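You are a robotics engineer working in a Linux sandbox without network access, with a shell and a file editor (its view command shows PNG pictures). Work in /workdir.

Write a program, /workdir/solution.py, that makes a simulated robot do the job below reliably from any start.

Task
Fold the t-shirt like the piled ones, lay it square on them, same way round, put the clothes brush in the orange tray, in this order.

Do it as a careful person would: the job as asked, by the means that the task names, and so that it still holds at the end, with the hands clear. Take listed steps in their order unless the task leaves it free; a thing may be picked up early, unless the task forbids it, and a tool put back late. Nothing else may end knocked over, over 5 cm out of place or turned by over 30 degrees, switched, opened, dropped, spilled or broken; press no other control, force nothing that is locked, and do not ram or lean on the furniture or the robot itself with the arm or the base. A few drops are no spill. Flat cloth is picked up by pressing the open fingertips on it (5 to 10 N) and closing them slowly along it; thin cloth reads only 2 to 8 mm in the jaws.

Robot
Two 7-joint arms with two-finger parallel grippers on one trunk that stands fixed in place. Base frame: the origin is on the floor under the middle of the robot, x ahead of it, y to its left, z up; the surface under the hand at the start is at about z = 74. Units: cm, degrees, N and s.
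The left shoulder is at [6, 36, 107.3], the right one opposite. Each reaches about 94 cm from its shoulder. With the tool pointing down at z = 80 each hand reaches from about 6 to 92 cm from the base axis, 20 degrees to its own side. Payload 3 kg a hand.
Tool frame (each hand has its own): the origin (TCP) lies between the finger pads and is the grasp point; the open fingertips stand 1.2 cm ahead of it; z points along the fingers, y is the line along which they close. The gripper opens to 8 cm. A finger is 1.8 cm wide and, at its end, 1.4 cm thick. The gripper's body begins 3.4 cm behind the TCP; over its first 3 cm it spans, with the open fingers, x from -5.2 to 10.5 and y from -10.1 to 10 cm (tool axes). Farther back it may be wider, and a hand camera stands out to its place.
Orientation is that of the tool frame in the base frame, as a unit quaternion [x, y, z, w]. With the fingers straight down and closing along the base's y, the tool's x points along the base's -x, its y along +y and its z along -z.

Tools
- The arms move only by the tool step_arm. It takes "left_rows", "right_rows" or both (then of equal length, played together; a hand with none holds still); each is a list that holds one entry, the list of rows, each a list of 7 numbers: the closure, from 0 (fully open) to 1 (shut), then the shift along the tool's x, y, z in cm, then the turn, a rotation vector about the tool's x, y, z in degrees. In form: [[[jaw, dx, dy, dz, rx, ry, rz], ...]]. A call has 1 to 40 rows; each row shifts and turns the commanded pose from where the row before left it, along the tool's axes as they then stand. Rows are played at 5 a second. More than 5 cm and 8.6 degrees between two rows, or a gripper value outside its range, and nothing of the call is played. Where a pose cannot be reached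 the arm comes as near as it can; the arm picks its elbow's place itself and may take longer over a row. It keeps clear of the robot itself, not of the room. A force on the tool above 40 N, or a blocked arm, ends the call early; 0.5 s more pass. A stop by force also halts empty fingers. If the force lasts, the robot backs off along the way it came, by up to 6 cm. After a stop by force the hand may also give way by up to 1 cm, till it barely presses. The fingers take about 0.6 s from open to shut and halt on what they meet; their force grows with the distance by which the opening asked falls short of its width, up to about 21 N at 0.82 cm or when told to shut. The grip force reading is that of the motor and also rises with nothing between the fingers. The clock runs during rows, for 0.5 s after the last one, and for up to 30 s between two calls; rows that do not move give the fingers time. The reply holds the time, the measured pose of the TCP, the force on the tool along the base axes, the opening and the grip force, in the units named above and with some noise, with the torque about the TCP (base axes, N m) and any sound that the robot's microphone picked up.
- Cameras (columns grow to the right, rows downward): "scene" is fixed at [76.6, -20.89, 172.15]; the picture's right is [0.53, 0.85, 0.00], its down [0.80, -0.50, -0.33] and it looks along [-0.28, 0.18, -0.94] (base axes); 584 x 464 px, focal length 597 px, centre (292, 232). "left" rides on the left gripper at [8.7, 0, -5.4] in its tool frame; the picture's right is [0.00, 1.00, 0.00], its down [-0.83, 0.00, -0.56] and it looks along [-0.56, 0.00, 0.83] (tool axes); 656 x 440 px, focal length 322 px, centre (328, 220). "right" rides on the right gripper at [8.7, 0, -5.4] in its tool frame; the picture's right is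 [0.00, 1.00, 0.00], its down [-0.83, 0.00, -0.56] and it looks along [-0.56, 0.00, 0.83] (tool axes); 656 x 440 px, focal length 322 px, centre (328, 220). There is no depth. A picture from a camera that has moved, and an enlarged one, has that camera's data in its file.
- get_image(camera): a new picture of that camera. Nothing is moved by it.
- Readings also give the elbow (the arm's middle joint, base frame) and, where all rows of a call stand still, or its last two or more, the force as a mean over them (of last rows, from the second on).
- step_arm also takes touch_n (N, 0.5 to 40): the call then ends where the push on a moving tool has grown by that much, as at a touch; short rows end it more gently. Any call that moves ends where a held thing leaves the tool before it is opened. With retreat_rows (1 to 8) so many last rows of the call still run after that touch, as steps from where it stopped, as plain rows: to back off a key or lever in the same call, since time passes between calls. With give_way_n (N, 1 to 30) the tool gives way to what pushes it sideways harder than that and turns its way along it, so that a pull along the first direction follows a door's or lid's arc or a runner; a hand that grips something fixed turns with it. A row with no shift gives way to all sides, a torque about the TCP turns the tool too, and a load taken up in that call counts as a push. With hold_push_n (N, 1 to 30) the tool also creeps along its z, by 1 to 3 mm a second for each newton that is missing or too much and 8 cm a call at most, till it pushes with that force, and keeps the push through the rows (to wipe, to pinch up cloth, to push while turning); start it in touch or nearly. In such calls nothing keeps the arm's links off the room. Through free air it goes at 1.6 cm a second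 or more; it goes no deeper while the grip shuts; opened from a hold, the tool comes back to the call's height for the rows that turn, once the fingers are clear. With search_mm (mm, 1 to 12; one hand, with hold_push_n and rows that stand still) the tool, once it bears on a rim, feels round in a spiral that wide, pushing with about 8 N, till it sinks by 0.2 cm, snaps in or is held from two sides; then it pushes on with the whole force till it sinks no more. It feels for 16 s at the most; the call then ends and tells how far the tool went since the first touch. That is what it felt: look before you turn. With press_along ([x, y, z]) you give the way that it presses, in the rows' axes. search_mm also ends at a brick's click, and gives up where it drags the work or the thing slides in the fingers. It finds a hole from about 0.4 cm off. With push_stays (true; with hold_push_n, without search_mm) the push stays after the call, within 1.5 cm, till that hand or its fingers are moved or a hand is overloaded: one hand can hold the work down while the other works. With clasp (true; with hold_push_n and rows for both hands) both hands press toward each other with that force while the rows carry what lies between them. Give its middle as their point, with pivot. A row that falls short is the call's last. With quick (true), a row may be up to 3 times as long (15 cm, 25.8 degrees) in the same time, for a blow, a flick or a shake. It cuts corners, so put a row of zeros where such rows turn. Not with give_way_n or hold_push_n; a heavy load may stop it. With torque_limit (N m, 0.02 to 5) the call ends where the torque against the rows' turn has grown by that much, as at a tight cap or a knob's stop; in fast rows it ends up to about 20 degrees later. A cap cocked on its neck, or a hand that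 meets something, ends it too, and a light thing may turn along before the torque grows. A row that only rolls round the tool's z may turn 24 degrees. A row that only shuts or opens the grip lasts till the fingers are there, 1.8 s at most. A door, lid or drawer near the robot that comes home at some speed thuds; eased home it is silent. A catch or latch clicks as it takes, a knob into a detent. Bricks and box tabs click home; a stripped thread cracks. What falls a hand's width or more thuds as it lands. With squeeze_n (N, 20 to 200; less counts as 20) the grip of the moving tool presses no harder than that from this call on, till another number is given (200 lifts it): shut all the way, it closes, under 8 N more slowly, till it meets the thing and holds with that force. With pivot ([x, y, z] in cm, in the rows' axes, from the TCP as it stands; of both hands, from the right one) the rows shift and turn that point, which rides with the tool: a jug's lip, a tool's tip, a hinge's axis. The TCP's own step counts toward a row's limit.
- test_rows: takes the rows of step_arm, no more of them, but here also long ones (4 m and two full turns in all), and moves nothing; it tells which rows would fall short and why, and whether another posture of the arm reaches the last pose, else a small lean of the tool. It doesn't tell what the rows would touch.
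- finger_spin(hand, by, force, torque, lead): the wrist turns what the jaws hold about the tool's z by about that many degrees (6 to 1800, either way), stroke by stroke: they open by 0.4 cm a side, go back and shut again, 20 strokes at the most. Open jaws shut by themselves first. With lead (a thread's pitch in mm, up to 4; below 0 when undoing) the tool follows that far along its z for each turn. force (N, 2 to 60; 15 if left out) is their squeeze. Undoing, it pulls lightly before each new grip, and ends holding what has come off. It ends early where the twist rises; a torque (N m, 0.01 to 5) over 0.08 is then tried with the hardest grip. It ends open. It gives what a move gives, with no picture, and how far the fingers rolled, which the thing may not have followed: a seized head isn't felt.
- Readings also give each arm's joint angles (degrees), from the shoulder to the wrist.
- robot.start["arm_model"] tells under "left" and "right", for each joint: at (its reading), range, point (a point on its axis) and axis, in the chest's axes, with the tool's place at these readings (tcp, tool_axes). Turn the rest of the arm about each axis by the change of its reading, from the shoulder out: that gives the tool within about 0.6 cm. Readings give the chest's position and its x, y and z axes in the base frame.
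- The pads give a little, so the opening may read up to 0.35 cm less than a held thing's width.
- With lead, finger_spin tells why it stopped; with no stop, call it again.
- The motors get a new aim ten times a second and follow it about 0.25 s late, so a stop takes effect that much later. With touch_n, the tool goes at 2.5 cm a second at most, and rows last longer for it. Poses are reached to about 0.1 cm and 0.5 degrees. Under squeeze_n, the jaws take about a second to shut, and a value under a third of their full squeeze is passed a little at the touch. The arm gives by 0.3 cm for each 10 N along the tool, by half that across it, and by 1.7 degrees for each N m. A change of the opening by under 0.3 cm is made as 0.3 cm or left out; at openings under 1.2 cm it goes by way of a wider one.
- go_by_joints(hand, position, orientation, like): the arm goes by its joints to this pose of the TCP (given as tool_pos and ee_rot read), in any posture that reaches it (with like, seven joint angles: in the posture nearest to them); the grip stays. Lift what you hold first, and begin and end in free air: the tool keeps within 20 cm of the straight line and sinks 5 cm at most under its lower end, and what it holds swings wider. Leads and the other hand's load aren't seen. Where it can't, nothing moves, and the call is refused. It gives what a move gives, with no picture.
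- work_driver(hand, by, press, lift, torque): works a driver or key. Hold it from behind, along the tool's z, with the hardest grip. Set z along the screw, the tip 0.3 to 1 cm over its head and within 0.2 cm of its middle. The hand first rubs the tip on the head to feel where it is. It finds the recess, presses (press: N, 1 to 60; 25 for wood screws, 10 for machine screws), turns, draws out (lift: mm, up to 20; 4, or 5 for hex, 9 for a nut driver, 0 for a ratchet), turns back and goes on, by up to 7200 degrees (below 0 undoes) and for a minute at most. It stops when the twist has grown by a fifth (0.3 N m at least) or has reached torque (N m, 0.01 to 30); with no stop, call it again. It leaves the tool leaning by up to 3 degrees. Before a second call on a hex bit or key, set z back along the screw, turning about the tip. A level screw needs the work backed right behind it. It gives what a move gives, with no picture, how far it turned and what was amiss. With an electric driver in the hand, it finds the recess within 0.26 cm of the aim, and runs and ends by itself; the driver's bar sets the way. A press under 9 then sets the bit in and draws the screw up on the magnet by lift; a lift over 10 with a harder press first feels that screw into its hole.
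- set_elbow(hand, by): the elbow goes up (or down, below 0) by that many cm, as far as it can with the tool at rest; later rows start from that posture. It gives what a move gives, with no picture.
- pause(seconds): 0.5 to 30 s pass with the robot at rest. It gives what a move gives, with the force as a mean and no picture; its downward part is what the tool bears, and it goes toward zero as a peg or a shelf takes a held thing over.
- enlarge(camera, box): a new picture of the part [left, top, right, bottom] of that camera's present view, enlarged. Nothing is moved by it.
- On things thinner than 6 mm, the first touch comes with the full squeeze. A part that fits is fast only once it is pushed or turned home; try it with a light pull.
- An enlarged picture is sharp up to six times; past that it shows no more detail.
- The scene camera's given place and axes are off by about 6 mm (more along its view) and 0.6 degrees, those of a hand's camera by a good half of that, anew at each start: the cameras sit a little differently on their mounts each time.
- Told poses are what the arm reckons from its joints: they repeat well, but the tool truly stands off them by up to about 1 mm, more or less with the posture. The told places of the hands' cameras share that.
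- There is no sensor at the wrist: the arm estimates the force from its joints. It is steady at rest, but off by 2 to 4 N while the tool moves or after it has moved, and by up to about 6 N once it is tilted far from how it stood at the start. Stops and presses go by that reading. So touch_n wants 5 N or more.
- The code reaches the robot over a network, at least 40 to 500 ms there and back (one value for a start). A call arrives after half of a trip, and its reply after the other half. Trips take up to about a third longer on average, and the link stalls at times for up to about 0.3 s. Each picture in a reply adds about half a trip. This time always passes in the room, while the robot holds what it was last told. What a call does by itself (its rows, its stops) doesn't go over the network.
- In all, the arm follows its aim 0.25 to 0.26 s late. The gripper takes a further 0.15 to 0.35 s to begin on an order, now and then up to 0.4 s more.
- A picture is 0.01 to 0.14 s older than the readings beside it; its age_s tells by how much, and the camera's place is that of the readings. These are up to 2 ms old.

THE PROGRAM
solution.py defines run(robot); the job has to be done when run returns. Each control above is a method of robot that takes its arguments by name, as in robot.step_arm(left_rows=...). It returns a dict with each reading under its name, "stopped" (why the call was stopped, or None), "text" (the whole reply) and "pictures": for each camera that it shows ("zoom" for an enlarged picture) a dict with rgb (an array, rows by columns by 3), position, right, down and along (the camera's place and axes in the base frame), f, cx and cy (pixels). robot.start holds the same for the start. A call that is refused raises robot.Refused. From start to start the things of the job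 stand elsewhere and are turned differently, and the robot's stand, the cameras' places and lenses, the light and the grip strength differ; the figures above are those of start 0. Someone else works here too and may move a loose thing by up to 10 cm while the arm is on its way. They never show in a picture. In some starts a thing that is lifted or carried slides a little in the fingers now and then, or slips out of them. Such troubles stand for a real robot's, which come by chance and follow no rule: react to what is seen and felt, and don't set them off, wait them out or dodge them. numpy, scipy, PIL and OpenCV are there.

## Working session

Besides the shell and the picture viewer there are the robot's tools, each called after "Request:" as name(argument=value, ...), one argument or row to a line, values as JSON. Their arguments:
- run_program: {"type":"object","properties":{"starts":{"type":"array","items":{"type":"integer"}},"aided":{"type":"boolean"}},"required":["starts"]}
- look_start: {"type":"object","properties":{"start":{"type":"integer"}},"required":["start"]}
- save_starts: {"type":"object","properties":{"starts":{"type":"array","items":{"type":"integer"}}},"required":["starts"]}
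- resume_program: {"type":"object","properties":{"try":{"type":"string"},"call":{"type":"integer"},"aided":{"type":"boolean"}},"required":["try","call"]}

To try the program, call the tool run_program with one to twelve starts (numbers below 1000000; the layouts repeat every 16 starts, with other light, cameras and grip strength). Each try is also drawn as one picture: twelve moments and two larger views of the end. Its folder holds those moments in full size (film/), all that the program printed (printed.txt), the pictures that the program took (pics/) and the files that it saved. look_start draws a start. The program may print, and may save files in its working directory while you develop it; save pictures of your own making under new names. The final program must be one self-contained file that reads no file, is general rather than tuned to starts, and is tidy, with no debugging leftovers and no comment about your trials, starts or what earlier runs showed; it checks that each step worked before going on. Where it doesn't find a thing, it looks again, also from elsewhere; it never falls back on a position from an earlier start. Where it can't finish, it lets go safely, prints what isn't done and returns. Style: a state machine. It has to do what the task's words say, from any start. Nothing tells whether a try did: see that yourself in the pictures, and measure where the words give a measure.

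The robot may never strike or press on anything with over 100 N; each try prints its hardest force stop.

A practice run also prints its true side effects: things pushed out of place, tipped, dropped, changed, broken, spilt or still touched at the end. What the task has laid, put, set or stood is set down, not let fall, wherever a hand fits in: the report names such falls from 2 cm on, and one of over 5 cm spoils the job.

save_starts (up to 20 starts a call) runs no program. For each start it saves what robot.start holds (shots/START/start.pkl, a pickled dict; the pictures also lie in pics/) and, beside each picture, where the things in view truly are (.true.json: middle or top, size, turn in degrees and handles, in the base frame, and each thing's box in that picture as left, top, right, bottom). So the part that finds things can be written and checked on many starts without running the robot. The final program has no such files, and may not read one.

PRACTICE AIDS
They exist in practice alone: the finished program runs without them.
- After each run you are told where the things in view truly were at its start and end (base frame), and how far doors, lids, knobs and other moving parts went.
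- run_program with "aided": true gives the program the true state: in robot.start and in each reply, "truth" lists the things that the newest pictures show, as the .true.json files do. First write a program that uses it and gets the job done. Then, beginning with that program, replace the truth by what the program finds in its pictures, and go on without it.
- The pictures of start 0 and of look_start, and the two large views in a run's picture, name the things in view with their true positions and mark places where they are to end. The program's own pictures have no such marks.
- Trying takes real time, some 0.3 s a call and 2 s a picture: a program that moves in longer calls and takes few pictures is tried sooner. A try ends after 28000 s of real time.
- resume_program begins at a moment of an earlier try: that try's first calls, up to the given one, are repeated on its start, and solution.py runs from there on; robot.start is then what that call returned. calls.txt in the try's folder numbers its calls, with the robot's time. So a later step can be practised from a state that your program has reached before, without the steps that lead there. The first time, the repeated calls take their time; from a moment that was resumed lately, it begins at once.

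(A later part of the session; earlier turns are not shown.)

```bash
cd /workdir/runs; cut -c1-190 041_start13/log.txt; for s in 0 5 11; do echo $s; grep -E "==|STOP|SHORT" 041_start$s/log.txt | cut -c1-120; grep -B1 "== fold_in" 041_start$s/log.txt | head -1; done
```

```text
(0) == survey after call 0
(1) 1 go_b 1.1 l:[46.0,36.0,106.0] F=-1.8 w=8.02 j=[0,-25,0,146,0,59,0] r:[50.0,-13.5,105.0] F=0.9 w=8.02 j=[21,-8,6,131,1,57,26]
(4) 2 go_b 3.6 l:[46.0,36.0,106.0] F=0.6 w=8.02 j=[0,-25,0,146,0,59,0] r:[46.1,-39.9,106.0] F=0.1 w=8.02 j=[-5,-25,0,146,0,59,-6]
(7) 3 step 5.9 l:[46.0,36.0,106.0] F=-0.8 w=8.02 j=[0,-25,0,146,0,59,0] r:[38.3,-30.2,118.0] F=-0.5 w=8.02 j=[0,-29,7,128,5,100,5]
(13) 6 step 9.0 l:[59.4,20.0,117.9] F=-2.1 w=8.02 j=[7,13,9,84,3,102,16] r:[38.3,-30.2,118.0] F=-0.8 w=8.02 j=[0,-29,7,128,5,100,5]
(14) == clear_brush after call 7
(15) 8 step 10.7 l:[51.4,20.0,118.0] F=-1.9 w=8.02 j=[7,-2,10,103,6,98,16] r:[38.3,-30.1,118.0] F=-0.5 w=8.02 j=[0,-29,7,128,5,100,5]
(18) 10 step 13.2 l:[42.5,20.0,121.1] F=-1.6 w=8.02 j=[8,-17,10,114,9,102,18] r:[38.3,-30.2,118.0] F=0.9 w=8.02 j=[0,-29,7,128,5,100,5]
(22) 12 go_b 16.4 l:[46.0,36.0,106.0] F=-0.7 w=8.02 j=[0,-25,0,146,0,59,0] r:[38.3,-30.2,118.0] F=0.2 w=8.02 j=[0,-29,7,128,5,100,5]
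(24) 13 step 18.6 l:[46.0,62.1,110.0] F=-0.6 w=8.02 j=[-11,-14,-21,129,-5,65,-29] r:[38.3,-30.1,118.0] F=0.7 w=8.02 j=[0,-29,7,128,5,100,5]
(28) 14 step 22.6 l:[46.0,62.0,110.0] F=-0.7 w=8.02 j=[-11,-14,-20,129,-5,65,-29] r:[29.1,25.6,86.1] F=1.1 w=6.8 j=[38,40,35,101,-30,48,76]
(30) 16 step 24.3 l:[46.0,62.0,110.0] F=-0.8 w=8.02 j=[-11,-14,-20,129,-5,65,-29] r:[29.2,25.0,79.9] F=1.9 w=6.8 j=[41,46,31,101,-33,43,78]
(32) 17 step 26.6 l:[46.0,62.0,110.0] F=-0.9 w=8.02 j=[-11,-14,-21,129,-5,65,-29] r:[29.1,25.0,76.2] F=0.1 w=6.8 j=[42,50,29,100,-35,39,79]
(34) 18 step 28.6 l:[46.0,62.0,110.0] F=-0.7 w=8.02 j=[-11,-14,-20,129,-5,65,-29] r:[29.1,25.0,76.2] F=-0.1 w=3.76 j=[42,50,29,100,-35,39,79]
(38) 19 step 30.6 l:[46.0,62.0,110.0] F=-0.5 w=8.02 j=[-11,-14,-20,129,-5,65,-29] r:[42.6,22.9,81.2] F=-1.0 w=3.76 j=[33,50,30,90,-31,48,64]
(44) 21 step 34.2 l:[46.0,62.0,110.0] F=-1.6 w=8.02 j=[-11,-14,-20,129,-5,65,-29] r:[42.7,22.9,76.2] F=0.5 w=3.76 j=[35,55,28,88,-33,45,65]
(44)    STOP stopped in row 6 (right hand): the force on the tool changed by as much as was asked; the commanded pose now l
(47) 22 step 35.7 l:[46.0,62.0,110.0] F=-1.7 w=8.02 j=[-11,-14,-20,129,-5,65,-29] r:[42.6,22.9,76.2] F=0.0 w=5.78 j=[35,55,28,88,-33,45,65]
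(49) 23 step 37.5 l:[46.0,62.0,110.0] F=-0.4 w=8.02 j=[-11,-14,-21,129,-5,65,-29] r:[42.8,22.7,98.0] F=-1.9 w=5.78 j=[29,36,37,89,-23,64,60]
(52) 24 go_b 40.2 l:[46.0,62.0,110.0] F=-1.2 w=8.02 j=[-11,-14,-20,129,-5,65,-29] r:[46.0,-40.0,106.0] F=0.2 w=5.78 j=[-6,-25,0,146,0,59,-6]
(52) == clear_brush after call 24
(55) 25 step 42.8 l:[42.0,22.6,117.9] F=0.0 w=8.02 j=[5,-20,10,121,8,98,14] r:[46.0,-40.0,106.0] F=-0.5 w=5.78 j=[-6,-25,0,146,0,59,-5]
(59) 27 step 45.7 l:[42.3,22.7,86.0] F=0.5 w=6.8 j=[2,-1,18,159,2,23,30] r:[46.0,-40.0,106.0] F=0.0 w=5.78 j=[-6,-25,0,146,0,59,-5]
(62) 29 step 47.6 l:[42.5,22.7,80.0] F=-0.6 w=6.8 j=[5,12,12,157,-13,12,41] r:[46.0,-40.0,106.0] F=0.3 w=5.78 j=[-6,-25,0,146,0,59,-5]
(64) 30 step 49.9 l:[42.6,22.7,76.2] F=-0.1 w=6.8 j=[10,20,6,155,-18,6,44] r:[46.0,-40.0,106.0] F=0.2 w=5.78 j=[-6,-25,0,146,0,59,-5]
(66) 31 step 51.7 l:[42.6,22.7,76.2] F=-0.2 w=0.0 j=[10,20,6,155,-18,6,44] r:[46.0,-40.0,106.0] F=0.2 w=5.78 j=[-6,-25,0,146,0,59,-5]
(68) 32 step 53.4 l:[42.6,22.7,76.2] F=-0.1 w=5.78 j=[10,20,6,155,-18,6,44] r:[46.0,-40.0,106.0] F=0.2 w=5.78 j=[-6,-25,0,146,0,59,-5]
(69) 33 step 55.2 l:[42.5,22.6,98.0] F=-1.2 w=5.78 j=[2,-21,19,155,10,46,24] r:[46.0,-40.0,106.0] F=-0.3 w=5.78 j=[-6,-25,0,146,0,59,-6]
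(69) == clear_brush after call 33
(71) 34 step 57.0 l:[48.7,21.4,118.0] F=-1.0 w=7.98 j=[1,-8,14,108,7,98,15] r:[46.0,-40.0,106.0] F=-0.7 w=5.78 j=[-6,-25,0,146,0,59,-5]
(75) 36 step 60.0 l:[47.4,30.1,86.0] F=-0.3 w=6.76 j=[-4,3,12,153,-1,25,20] r:[46.0,-40.0,106.0] F=-1.0 w=5.78 j=[-6,-25,0,146,0,59,-6]
(78) 38 step 61.8 l:[47.7,30.1,80.0] F=-0.4 w=6.76 j=[-2,15,8,151,-8,15,25] r:[46.0,-40.0,106.0] F=0.3 w=5.78 j=[-6,-25,0,146,0,59,-5]
(80) 39 step 64.1 l:[47.8,30.1,76.2] F=0.6 w=6.76 j=[1,22,5,149,-11,9,28] r:[46.0,-40.0,106.0] F=-0.1 w=5.78 j=[-6,-25,0,146,0,59,-5]
(84) 40 step 66.2 l:[47.8,30.1,76.2] F=0.0 w=3.76 j=[1,22,5,149,-11,9,28] r:[46.0,-40.0,106.0] F=-0.1 w=5.78 j=[-6,-25,0,146,0,59,-5]
(87) 41 step 68.5 l:[47.7,40.6,81.1] F=-1.5 w=1.33 j=[-4,12,-2,152,1,15,50] r:[46.0,-40.0,106.0] F=-0.1 w=5.78 j=[-6,-25,0,146,0,59,-5]
(87)    STOP stopped in row 8 (left hand): the held thing left the tool; the commanded pose is now the measured one
(88) 42 step 70.2 l:[47.7,40.6,81.1] F=-1.6 w=5.78 j=[-4,12,-2,152,1,15,50] r:[46.0,-40.0,106.0] F=-0.1 w=5.78 j=[-6,-25,0,146,0,59,-5]
(91) 43 step 71.8 l:[47.7,40.7,98.0] F=-0.9 w=5.78 j=[-4,-15,-3,150,-1,45,52] r:[46.0,-40.0,106.0] F=-0.9 w=5.78 j=[-6,-25,0,146,0,59,-5]
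(91) == clear_brush after call 43
(93) 44 step 74.3 l:[51.2,25.0,118.0] F=-1.4 w=7.98 j=[10,-4,2,105,4,99,11] r:[46.0,-40.0,106.0] F=0.7 w=5.78 j=[-6,-25,0,146,0,59,-5]
(98) 46 step 77.7 l:[51.2,32.8,86.0] F=0.7 w=6.76 j=[2,7,2,147,-1,26,56] r:[46.0,-40.0,106.0] F=-0.4 w=5.78 j=[-6,-25,0,146,0,59,-5]
(102) 48 step 79.4 l:[51.3,32.4,80.0] F=-0.1 w=6.76 j=[3,18,1,145,-2,17,58] r:[46.0,-40.0,106.0] F=-0.3 w=5.78 j=[-6,-25,0,146,0,59,-5]
(104) 49 step 81.7 l:[51.3,32.3,76.2] F=0.0 w=6.76 j=[3,24,2,144,-2,12,57] r:[46.0,-40.0,106.0] F=-0.2 w=5.78 j=[-6,-25,0,146,0,59,-5]
(107) 50 step 83.6 l:[51.3,32.3,76.2] F=0.1 w=3.57 j=[3,24,2,144,-2,12,57] r:[46.0,-40.0,106.0] F=-0.3 w=5.78 j=[-6,-25,0,146,0,59,-5]
(116) 51 step 88.0 l:[71.0,48.2,81.1] F=-2.2 w=3.57 j=[-3,40,-8,100,8,40,74] r:[46.0,-40.0,106.0] F=-0.5 w=5.78 j=[-6,-25,0,146,0,59,-5]
(124) 53 step 91.6 l:[71.0,48.2,76.2] F=1.0 w=3.57 j=[-4,46,-7,99,9,36,74] r:[46.0,-40.0,106.0] F=-0.5 w=5.78 j=[-6,-25,0,146,0,59,-5]
(124)    STOP stopped in row 6 (left hand): the force on the tool changed by as much as was asked; the commanded pose now li
(126) 54 step 93.0 l:[71.0,48.2,76.2] F=1.1 w=5.78 j=[-4,46,-7,99,9,36,74] r:[46.0,-40.0,106.0] F=-0.6 w=5.78 j=[-6,-25,0,146,0,59,-5]
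(128) 55 step 94.8 l:[71.0,48.3,98.0] F=-1.3 w=5.78 j=[-1,25,-11,98,5,57,76] r:[46.0,-40.0,106.0] F=0.1 w=5.78 j=[-6,-25,0,146,0,59,-5]
(128) == clear_brush after call 55
(131) 56 step 98.0 l:[53.1,26.1,118.0] F=-1.0 w=7.98 j=[6,-2,4,102,4,99,10] r:[46.0,-40.0,106.0] F=0.3 w=5.78 j=[-6,-25,0,146,0,59,-5]
(135) 58 go_b 100.7 l:[46.0,36.0,106.0] F=0.1 w=7.98 j=[2,-25,-2,146,-1,59,1] r:[46.0,-40.0,106.0] F=-0.5 w=5.78 j=[-6,-25,0,146,0,59,-5]
(135) == grip_shoulders after call 58
(137) 59 step 102.8 l:[46.0,36.0,106.0] F=-1.9 w=7.98 j=[2,-25,-2,146,-1,59,1] r:[30.3,-20.8,118.0] F=-0.3 w=7.98 j=[6,-39,14,135,14,102,17]
(142) 61 step 106.8 l:[29.9,2.0,88.2] F=-0.7 w=4.79 j=[22,-1,33,154,2,28,34] r:[33.9,-41.7,88.0] F=-0.1 w=4.79 j=[-5,-14,-2,166,-17,45,-24]
(160) 64 step 110.1 l:[30.1,2.0,75.7] F=-0.9 w=4.79 j=[35,24,13,148,-32,10,58] r:[34.0,-41.7,75.7] F=1.9 w=4.75 j=[-6,14,-5,162,-32,21,-10]
(214) 65 step 115.2 l:[30.1,1.8,75.5] F=6.0 w=0.38 j=[36,24,12,148,-33,8,59] r:[34.0,-41.6,75.6] F=8.9 w=0.3 j=[-6,15,-5,162,-32,21,-10]
(214) == fold_in_half after call 65
(226) 66 step 116.2 l:[30.1,1.8,75.5] F=6.9 w=0.38 j=[36,24,12,148,-33,8,59] r:[34.0,-41.6,75.6] F=7.6 w=0.3 j=[-6,14,-5,162,-32,21,-10]
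(292) 67 step 123.0 l:[30.1,1.8,75.6] F=-1.6 w=6.0 j=[36,24,12,148,-33,9,59] r:[34.0,-41.6,75.7] F=1.7 w=6.04 j=[-6,14,-5,162,-32,21,-10]
(311) 68 step 124.9 l:[30.1,1.8,97.5] F=-1.5 w=6.0 j=[22,-17,34,150,13,45,25] r:[34.0,-41.5,97.8] F=-1.0 w=6.04 j=[-4,-31,-1,161,-12,66,-29]
(315) 69 go_b 126.8 l:[45.9,36.0,106.0] F=-1.4 w=6.0 j=[0,-25,0,146,0,59,-1] r:[34.0,-41.5,97.8] F=-1.3 w=6.04 j=[-4,-30,-1,161,-12,66,-28]
(317) 70 go_b 128.4 l:[46.0,35.9,106.0] F=-1.3 w=6.0 j=[0,-25,0,146,0,59,0] r:[46.1,-40.0,106.0] F=0.6 w=6.04 j=[-6,-25,0,146,0,59,-6]
0
(0) == survey after call 0
(13) == clear_brush after call 7
(21)    STOP stopped in row 2 (left hand): the force on the tool changed by as much as was asked; the commanded pose now
(24) == clear_brush after call 15
(42)    STOP stopped in row 18 (left hand): the held thing left the tool; the commanded pose is now the measured one
(46) == clear_brush after call 25
(75) == clear_brush after call 37
(82) == grip_shoulders after call 40
(206) == fold_in_half after call 47
(206) 47 step 75.8 l:[46.6,-16.9,75.5] F=7.0 w=0.37 j=[36,49,17,97,-22,37,45] r:[50.5,-60.6,75.4] F=7.0 w=0.78 j=[-20,30,-7,133,12,17,-68]
5
(0) == survey after call 0
(14) == clear_brush after call 7
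(39) == clear_brush after call 19
(47) == grip_shoulders after call 22
(136) == fold_in_half after call 29
(151)    STOP stopped in row 1 (right hand): the force on the tool changed by as much as was asked; the commanded pose n
(136) 29 step 45.2 l:[34.8,-3.0,75.4] F=6.8 w=0.4 j=[34,30,15,137,-27,16,54] r:[38.8,-46.7,75.4] F=5.5 w=0.32 j=[-13,19,1,161,22,0,-65]
11
(0) == survey after call 0
(13) == clear_brush after call 7
(43) == clear_brush after call 22
(74) == clear_brush after call 34
(81) == grip_shoulders after call 37
(163) == fold_in_half after call 44
(163) 44 step 70.1 l:[29.6,-7.8,75.4] F=6.7 w=0.35 j=[38,32,19,134,-31,18,64] r:[33.7,-51.4,75.6] F=7.7 w=0.35 j=[-10,17,-19,163,-24,7,-35]
```

```bash
cd /workdir; ls; ls dev; wc -l dev/main.py; sed -n 1,420p dev/main.py
```

```text
dev
pics
runs
shots
solution.py
start0
tmp
build.py
cmp.py
e1.py
e10.py
e11.py
e12.py
e13.py
e14.py
e15.py
e16.py
e17.py
e18.py
e19.py
e2.py
e20.py
e21.py
e22.py
e23.py
e24.py
e25.py
e26.py
e27.py
e28.py
e29.py
e3.py
e30.py
e31.py
e32.py
e4.py
e5.py
e6.py
e7.py
e8.py
e9.py
endview.py
lib0.py
main.py
sheet.py
tail.py
v.py
viz.py
vtest.py
761 dev/main.py
"""Fold the t-shirt, lay it square on the pile, then put the clothes brush in the tray.

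The shirt is lifted by its shoulders and laid down folded in half. Both hands then take it
along one side fold and lay it on the pile in a to-and-fro sweep that turns both sides
under. The left arm cannot reach the pile, so the pile is slid near for this and slid
back afterwards. Units are cm, degrees and N, in the base frame.
"""
import math
import re
from collections import Counter, namedtuple

import cv2
import numpy as np
from scipy.ndimage import map_coordinates
from scipy.optimize import minimize
from scipy.spatial.transform import Rotation

HANDS = ("left", "right")
SHOULDER = {"left": np.array([6.0, 36.0, 107.3]), "right": np.array([6.0, -36.0, 107.3])}
REST = {"left": np.array([46.0, 36.0, 106.0]), "right": np.array([46.0, -40.0, 106.0])}
REST_POSTURE = [0, -18, 0, 140, 0, 58, 0]
CAMERA_MOUNT = np.array([8.7, 0.0, -5.4])
SPAN_MIN, SPAN_MAX = 27.0, 69.0
TABLE = 74.0

# Half of the flat shirt's top edge, as (depth behind the collar's points, distance from the middle).
SEAM = np.array([(2.6, 0), (2.4, 3), (2.0, 5), (1.3, 6.5), (0, 7.8), (1.7, 9), (2.3, 10),
                 (4.0, 14), (5.7, 18), (6.6, 20), (7.85, 22)])
SHIRT_LENGTH = 68.5
SHIRT_HALF_WIDTH = 24.5
# Half of a piled shirt's outline, as (distance toward the collar, distance from the middle).
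PILED = np.array([(-18.2, 0), (-18.2, 5), (-17.6, 12.5), (-16.5, 13.7), (13.5, 13.8), (14.7, 13),
                  (15.3, 10), (17.1, 7), (15.9, 4), (15.7, 0)])
FOLDED_LENGTH, FOLDED_WIDTH = 36.3, 28.6
PILE_TOP = TABLE + 5.9
BRUSH_SIZE = (11.0, 3.8, 3.6)
TRAY_SIZE = (18.0, 11.0, 3.5)

SHOULDER_GRIP = (9.1, 22.0)
SIDE_FOLD = 13.0
HEM_LANDING = 5.9
SEAM_GRIP = (3.3, 8.0)
FOLD_GRIP = (2.4, 6.0)
STRETCH, SPREAD = 1.0, 4.0
# The sweep over the pile: distance from its right side, height over it, turn of the held edge,
# and the lean of the left and right tools.
SWEEP = [(23, 50, -30, 25, 0), (12, 37, -3, 45, 0), (2, 26.5, 0, 50, 10), (9, 21, 0, 45, 20),
         (17.5, 12.5, -1, 40, 30), (24.5, 6, -2.5, 40, 40), (26.5, 3.5, -2.5, 40, 40)]
PUSH_BACK = (32, 1.25)

Place = namedtuple("Place", "at turn")
HalfFold = namedtuple("HalfFold", "seam_end fold_end length")


class Trouble(Exception):
    """A step that cannot be completed."""


# ---------------------------------------------------------------- geometry

def unit(bearing):
    return np.array([math.cos(math.radians(bearing)), math.sin(math.radians(bearing)), 0.0])


def bearing_of(vector):
    return math.degrees(math.atan2(vector[1], vector[0]))


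def wrap(angle, period=360.0):
    return (angle + period / 2) % period - period / 2


def level(point, z):
    return np.array([point[0], point[1], z], float)


def apart(a, b):
    return math.hypot(a[0] - b[0], a[1] - b[1])


def spot(place, ahead, left, z):
    """The point at these distances ahead of and to the left of a place, at height z."""
    return level(place.at + ahead * unit(place.turn) + left * unit(place.turn + 90), z)


def leaning(toward, by):
    """The turn that leans the fingertips of a hanging tool toward a bearing."""
    return Rotation.from_rotvec(unit(toward - 90) * math.radians(by))


def tool(yaw, lean=0.0, toward=None):
    """A hanging tool. At yaw 0 it closes along y and has its camera on the robot's side."""
    hanging = Rotation.from_euler("yz", [180, yaw], degrees=True)
    return leaning(yaw if toward is None else toward, lean) * hanging


def arm_span(hand, point, turn):
    """How far the arm has to stretch from shoulder to wrist for this pose."""
    axis = turn.apply([0, 0, 1])
    wrist = point - 20.7 * axis - SHOULDER[hand]
    along = wrist @ axis
    return math.hypot(along, math.sqrt(max(wrist @ wrist - along ** 2, 0)) - 8.8)


def within_reach(hand, point, turn):
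    """The pose, with the tool leaned just enough for the arm to take it."""
    outward = bearing_of(point - SHOULDER[hand])
    if arm_span(hand, point, turn) < SPAN_MIN:
        turns = [turn * Rotation.from_euler("y", by, degrees=True) for by in range(26)]
    else:
        turns = [leaning(outward, by) * turn for by in range(70)]
    for candidate in turns:
        if SPAN_MIN <= arm_span(hand, point, candidate) <= SPAN_MAX:
            return point, candidate
    return point, turns[-1]


def viewpoint(hand, target, height, yaw):
    """A pose whose camera sees the target clear of the fingers, from as steeply above as can be."""
    for back in range(3, 70, 2):
        turn = tool(yaw, math.degrees(math.atan2(back, height)) - 23)
        point = target + [0, 0, height] - back * unit(yaw) - turn.apply(CAMERA_MOUNT)
        if arm_span(hand, point, turn) < SPAN_MAX - 2:
            break
    return point, turn


# ---------------------------------------------------------------- vision

class View:
    """One picture, with its colours measured against the bare table's."""

    def __init__(self, picture):
        self.picture = picture
        self.light = np.log(cv2.GaussianBlur(picture["rgb"].astype(np.float32), (0, 0), 0.8) + 8)
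        green = self.light[..., 1]
        red, blue = self.light[..., 0] - green, self.light[..., 2] - green
        plain = (red + blue < 0.22) & (np.abs(red - blue) < 0.45)
        if plain.any():
            plain &= green >= np.median(green[plain])
            red, blue = red - np.median(red[plain]), blue - np.median(blue[plain])
        purple = np.where(blue > 0.03, red + blue, 0)
        full = np.median(purple[purple > 0.25]) if (purple > 0.25).any() else 1.0
        self.cloth = np.clip((purple / full - 0.2) / 0.6, 0, 1)
        orange = (red > 0.36) & (blue < -0.2)
        self.orange = orange.astype(np.float32)
        self.wood = ((blue < -0.14) & (red > 0.02) & ~orange).astype(np.float32)

    def sample(self, layer, points):
        """The layer's values where these points of the room appear; 0 outside the picture."""
        camera = self.picture
        rays = np.asarray(points, float) - camera["position"]
        scale = camera["f"] / np.maximum(rays @ camera["along"], 1e-3)
        column = camera["cx"] - 0.5 + scale * (rays @ camera["right"])
        row = camera["cy"] - 0.5 + scale * (rays @ camera["down"])
        return map_coordinates(layer, [row, column], order=1)

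    def footprint(self, layer, x, y, heights):
        """How surely a body of this colour stands over (x, y) at all these heights."""
        x, y = np.broadcast_arrays(x, y)
        return np.min([self.sample(layer, np.stack([x, y, np.full(x.shape, z)], -1)) for z in heights], axis=0)

    def cloth_ends(self, start, heading, limit):
        """Distance from start, which lies on cloth, to where the cloth ends in this direction."""
        steps = np.arange(0, limit, 0.1)
        bare = self.sample(self.cloth, start + steps[:, None] * unit(heading)) < 0.5
        bare = np.convolve(bare, np.ones(8), "valid") > 7.5
        return steps[np.argmax(bare)] if bare.any() else limit


def fit_outline(view, half, heights, around, within, turns):
    """The place where a mirrored outline best parts cloth from table, and how well it does (0 to 1)."""
    line = np.vstack([half[:0:-1] * [1, -1], half]) @ [1, 1j]
    run_up = np.r_[0, np.cumsum(np.abs(np.diff(line)))]
    line = np.interp(np.arange(0, run_up[-1], 0.8), run_up, line)
    inward = -1j * np.diff(line) / np.abs(np.diff(line))
    line = (line[1:] + line[:-1]) / 2

    def score(x, y, turn, gap, every=1):
        sides = np.array([line + gap * inward, line - gap * inward])[:, ::every]
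        points = np.asarray(x + 1j * y)[..., None, None] + sides * np.exp(1j * math.radians(turn))
        cloth = view.footprint(view.cloth, points.real, points.imag, heights).mean(-1)
        return cloth[..., 0] - cloth[..., 1]

    x, y = np.meshgrid(*[np.arange(c - within, c + within + 0.1) for c in around[:2]])
    coarse = np.array([score(x, y, turn, 1.3, 3) for turn in turns])
    k, i, j = np.unravel_index(coarse.argmax(), coarse.shape)
    best = np.array([x[i, j], y[i, j], turns[k]], float)
    best = minimize(lambda p: -sum(score(*p, gap) for gap in (0.15, 0.4, 0.8, 1.3)), best, method="Nelder-Mead",
                    options={"initial_simplex": best + np.vstack([np.zeros(3), np.diag([0.8, 0.8, 3.0])]),
                             "xatol": 0.02, "fatol": 0.002}).x
    return Place(level(best, 0), best[2]), float(score(*best, 1.0))


def find_collar(view, around, within, half_width=22, least=0.8):
    """The middle between the collar's points of the loose shirt, turned toward its hem."""
    half = SEAM[SEAM[:, 1] <= half_width]
    place, quality = fit_outline(view, half, [TABLE + 0.25], around, within, np.arange(-36, 37, 4))
    return place if quality > least else None


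def find_pile(view, around, within, top=PILE_TOP - 0.6, least=0.6):
    """The pile's middle, turned toward its collars."""
    place, quality = fit_outline(view, PILED, [TABLE + 1, top], around, within, np.arange(-36, 37, 4))
    return place if quality > least else None


def find_half_fold(view, around):
    """The shirt folded in half, with both ends of the line where its right side is to be turned under."""
    collar = find_collar(view, around, 10, half_width=14, least=0.55)
    if collar is None:
        return None
    body = Place(collar.at, collar.turn / 2)
    length = 29 + view.cloth_ends(spot(body, 29, -SIDE_FOLD, TABLE + 1.2), body.turn, 18)
    side = 15 + view.cloth_ends(spot(body, length - 3.5, -15, TABLE + 0.8), body.turn - 90, 16)
    seam_end = spot(collar, np.interp(SIDE_FOLD, SEAM[:, 1], SEAM[:, 0]), -SIDE_FOLD, 0)
    fold_end = spot(body, length, -SIDE_FOLD - np.clip(side - SHIRT_HALF_WIDTH, -3, 3), 0)
    return HalfFold(seam_end, fold_end, apart(seam_end, fold_end) + np.interp(SIDE_FOLD, SEAM[:, 1], SEAM[:, 0]))


def find_box(view, layer, heights, size, slack):
    """The place of the patch of this colour that best fits a length and width."""
    cell = 0.2
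    y, x = np.meshgrid(np.arange(-40, 80, cell), np.arange(12, 100, cell))
    mask = (view.footprint(layer, x, y, heights) > 0.5).astype(np.uint8)
    mask = cv2.morphologyEx(mask, cv2.MORPH_OPEN, cv2.getStructuringElement(cv2.MORPH_ELLIPSE, (5, 5)))
    best, least = None, slack
    for contour in cv2.findContours(mask, cv2.RETR_EXTERNAL, cv2.CHAIN_APPROX_NONE)[0]:
        corners = cv2.boxPoints(cv2.minAreaRect(contour))[:, ::-1] * cell + [x[0, 0], y[0, 0]]
        short, long = sorted(np.diff(corners[:3], axis=0), key=np.linalg.norm)
        misfit = max(abs(np.linalg.norm(long) - size[0]), abs(np.linalg.norm(short) - size[1]))
        if misfit < least:
            best, least = Place(level(corners.mean(0), 0), wrap(bearing_of(long), 180)), misfit
    return best


def find_brush(view, foot=TABLE):
    return find_box(view, view.wood, [foot + 2.2, foot + BRUSH_SIZE[2] - 0.2], BRUSH_SIZE, 2.6)


def find_tray(view):
    return find_box(view, view.orange, [TABLE + 1.5, TABLE + TRAY_SIZE[2]], TRAY_SIZE, 3.0)


def find_table_edge(view, collar):
    """The x of the table's near edge: the first straight line between the collar and the robot."""
    x, y = np.meshgrid(collar.at[0] - np.arange(0.5, 10, 0.1), collar.at[1] + np.arange(-24, 25.0))
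    strip = np.array([view.footprint(view.light[..., c], x, y, [TABLE]) for c in range(3)])
    step = np.abs(np.median(strip[..., 6:] - strip[..., :-6], axis=1)).sum(0)
    if step.max() < 0.06:
        return collar.at[0] - 1
    first = np.argmax(step > 0.06)
    return x[0, first + np.argmax(step[first:first + 8]) + 3]


def overhang(view, pile):
    """How far the cloth seen from above reaches past the pile's sides and ends."""
    top = PILE_TOP + 1.5
    probes = [(spot(pile, along, side * 11, top), pile.turn + side * 90, FOLDED_WIDTH / 2 - 11)
              for side in (1, -1) for along in range(-16, 17, 2)]
    probes += [(spot(pile, end * 12, across, top), pile.turn + 90 - end * 90, 6.6)
               for end in (1, -1) for across in range(-12, 13, 2)]
    return max(view.cloth_ends(start, heading, 20) - inside for start, heading, inside in probes)


def find_print(view, pile, z):
    """The middle of the white print on the topmost shirt, as distances ahead and left of the pile's."""
    along, across = np.meshgrid(np.arange(-14, 9, 0.2), np.arange(-12, 12, 0.2))
    points = spot(pile, 0, 0, z) + along[..., None] * unit(pile.turn) + across[..., None] * unit(pile.turn + 90)
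    green = view.sample(view.light[..., 1], points)
    white = (green > np.median(green) + 0.25) & (view.sample(view.cloth, points) < 0.6)
    return np.array([along[white].mean(), across[white].mean()]) if white.sum() > 100 else None


# ---------------------------------------------------------------- motion

class Arms:
    """Both arms, driven through way points given as (position, orientation) in the base frame."""

    def __init__(self, robot):
        self.robot, self.now = robot, robot.start
        self.closure = dict.fromkeys(HANDS, 0.0)

    def at(self, hand):
        return np.array(self.now[hand + "_tool_pos"], float)

    def turn(self, hand):
        return Rotation.from_quat(self.now[hand + "_ee_rot"])

    def width(self, hand):
        return self.now[hand + "_grip_width"]

    def rows(self, ways, step):
        """Rows through the way points for each hand, and the way point that each row leads to."""
        last = {hand: (self.at(hand), self.turn(hand)) for hand in ways}
        rows, leads_to = {hand: [] for hand in ways}, []
        for index, goals in enumerate(zip(*ways.values())):
            legs = {hand: (goal[0] - last[hand][0], (last[hand][1].inv() * goal[1]).as_rotvec(degrees=True))
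                    for hand, goal in zip(ways, goals)}
            count = max(math.ceil(max(np.linalg.norm(shift) / step, np.linalg.norm(spin) / 8.4, 1))
                        for shift, spin in legs.values())
            for hand, (shift, spin) in legs.items():
                for k in range(count):
                    axes = last[hand][1] * Rotation.from_rotvec(spin * k / count, degrees=True)
                    rows[hand].append([self.closure[hand], *(axes.inv().apply(shift) / count).tolist(),
                                       *(spin / count).tolist()])
            last = dict(zip(ways, goals))
            leads_to += [index] * count
        return rows, leads_to

    def move(self, step=4.9, touch=None, **ways):
        """Go through the way points at `step` cm a row. Tells whether the last one was reached unhindered."""
        options = {"touch_n": touch} if touch else {}
        for _ in range(12):
            rows, leads_to = self.rows(ways, step)
            self.now = self.robot.step_arm(**{hand + "_rows": [r[:40]] for hand, r in rows.items()}, **options)
            if self.now["stopped"]:
                return False
            short = re.search(r"out of reach[^\n]*?row (\d+)", self.now["text"])
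            played = int(short.group(1)) if short else 40
            if played >= len(leads_to):
                break
            going_on = leads_to[played] if not short else min(leads_to[played - 1] + 1, leads_to[-1])
            ways = {hand: way[going_on:] for hand, way in ways.items()}
        return all(np.linalg.norm(self.at(hand) - way[-1][0]) < 1.5 for hand, way in ways.items())

    def must_move(self, step=4.9, **ways):
        if not self.move(step, **ways):
            raise Trouble(self.now["stopped"] or "a pose was out of reach")

    def shift(self, step=4.9, **offsets):
        """Move by a list of offsets from the present position, without turning."""
        return self.move(step, **{hand: [(self.at(hand) + offset, self.turn(hand)) for offset in way]
                                  for hand, way in offsets.items()})

    def set_opening(self, **openings):
        """The opening that the fingers take with the next move."""
        self.closure.update({hand: 1 - opening / 8 for hand, opening in openings.items()})

    def grip(self, **openings):
        self.set_opening(**openings)
        self.now = self.robot.step_arm(**{hand + "_rows": [[[self.closure[hand]] + [0] * 6]] for hand in openings})

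    def pinch(self, **drifts):
        """Press the open fingertips on the cloth and shut them slowly, each hand drifting by a vector."""
        rows = {}
        for hand, drift in drifts.items():
            dx, dy, _ = (self.turn(hand).inv().apply(drift) / 6).tolist()
            closing = np.linspace(self.closure[hand], 1, 7).tolist()
            rows[hand + "_rows"] = [[[closing[0]] + [0] * 6] + [[c, dx, dy, 0, 0, 0, 0] for c in closing[1:]]
                                    + [[1] + [0] * 6]]
            self.closure[hand] = 1.0
        self.now = self.robot.step_arm(**rows, hold_push_n=7)

    def rise(self, *hands, z=TABLE + 24):
        low = {hand: [[0, 0, z - self.at(hand)[2]]] for hand in hands if self.at(hand)[2] < z - 1}
        if low:
            self.shift(**low)

    def rest(self, *hands):
        """Bring empty hands up and out of the way, open and in the arms' plain posture."""
        self.rise(*hands)
        for hand in hands:
            try:
                self.now = self.robot.go_by_joints(hand=hand, position=REST[hand].tolist(),
                                                   orientation=[0, 1, 0, 0], like=REST_POSTURE)
            except self.robot.Refused:
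                self.move(**{hand: [(REST[hand], tool(0))]})

    def picture(self, hand):
        return View(self.robot.get_image(camera=hand)["pictures"][hand])

    def look(self, hand, target, height=52, yaw=0):
        self.rise(hand)
        self.set_opening(**{hand: 8})
        self.move(**{hand: [viewpoint(hand, target, height, yaw)]})
        return self.picture(hand)

    def search(self, hand, what, find, target, yaw=0):
        """Look for a thing at the target, then from other places around it."""
        for offset in ((0, 0, 0), (-9, 0, 3), (6, -12, 3), (6, 12, 3), (14, 0, 0)):
            found = find(self.look(hand, target + offset, yaw=yaw))
            if found is not None:
                return found
        raise Trouble(f"the {what} was not found")


# ---------------------------------------------------------------- the job

class Job:
    """The state machine. Each state does one step, checks it and returns the state to go on with."""

    def __init__(self, robot):
        self.arms = Arms(robot)
        self.visits = Counter()
        self.undone = ["fold the t-shirt", "lay it square on the pile", "put the brush in the tray"]
        self.collar = self.tray = self.brush = self.landing = self.half = self.pile = self.pile_home = None
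        self.hem_landing = HEM_LANDING

    def work(self):
        state = self.survey
        while state is not None:
            self.visits[state.__name__] += 1
            try:
                if self.visits[state.__name__] > 6:
                    raise Trouble("too many attempts")
                state = state()
            except (Trouble, self.arms.robot.Refused) as trouble:
                print(f"Trouble in {state.__name__}: {trouble}")
                state = self.way_out(state)
        print("Not done: " + "; ".join(self.undone) if self.undone else "The job is done.")

    def way_out(self, failed):
        """Let go safely, and go on with whatever can still be put in order."""
        self.let_go()
        if failed in (self.stow_brush, self.check_brush):
            return None
        if failed != self.return_pile and self.pile_home is not None:
            return self.return_pile
        return self.stow_brush
```

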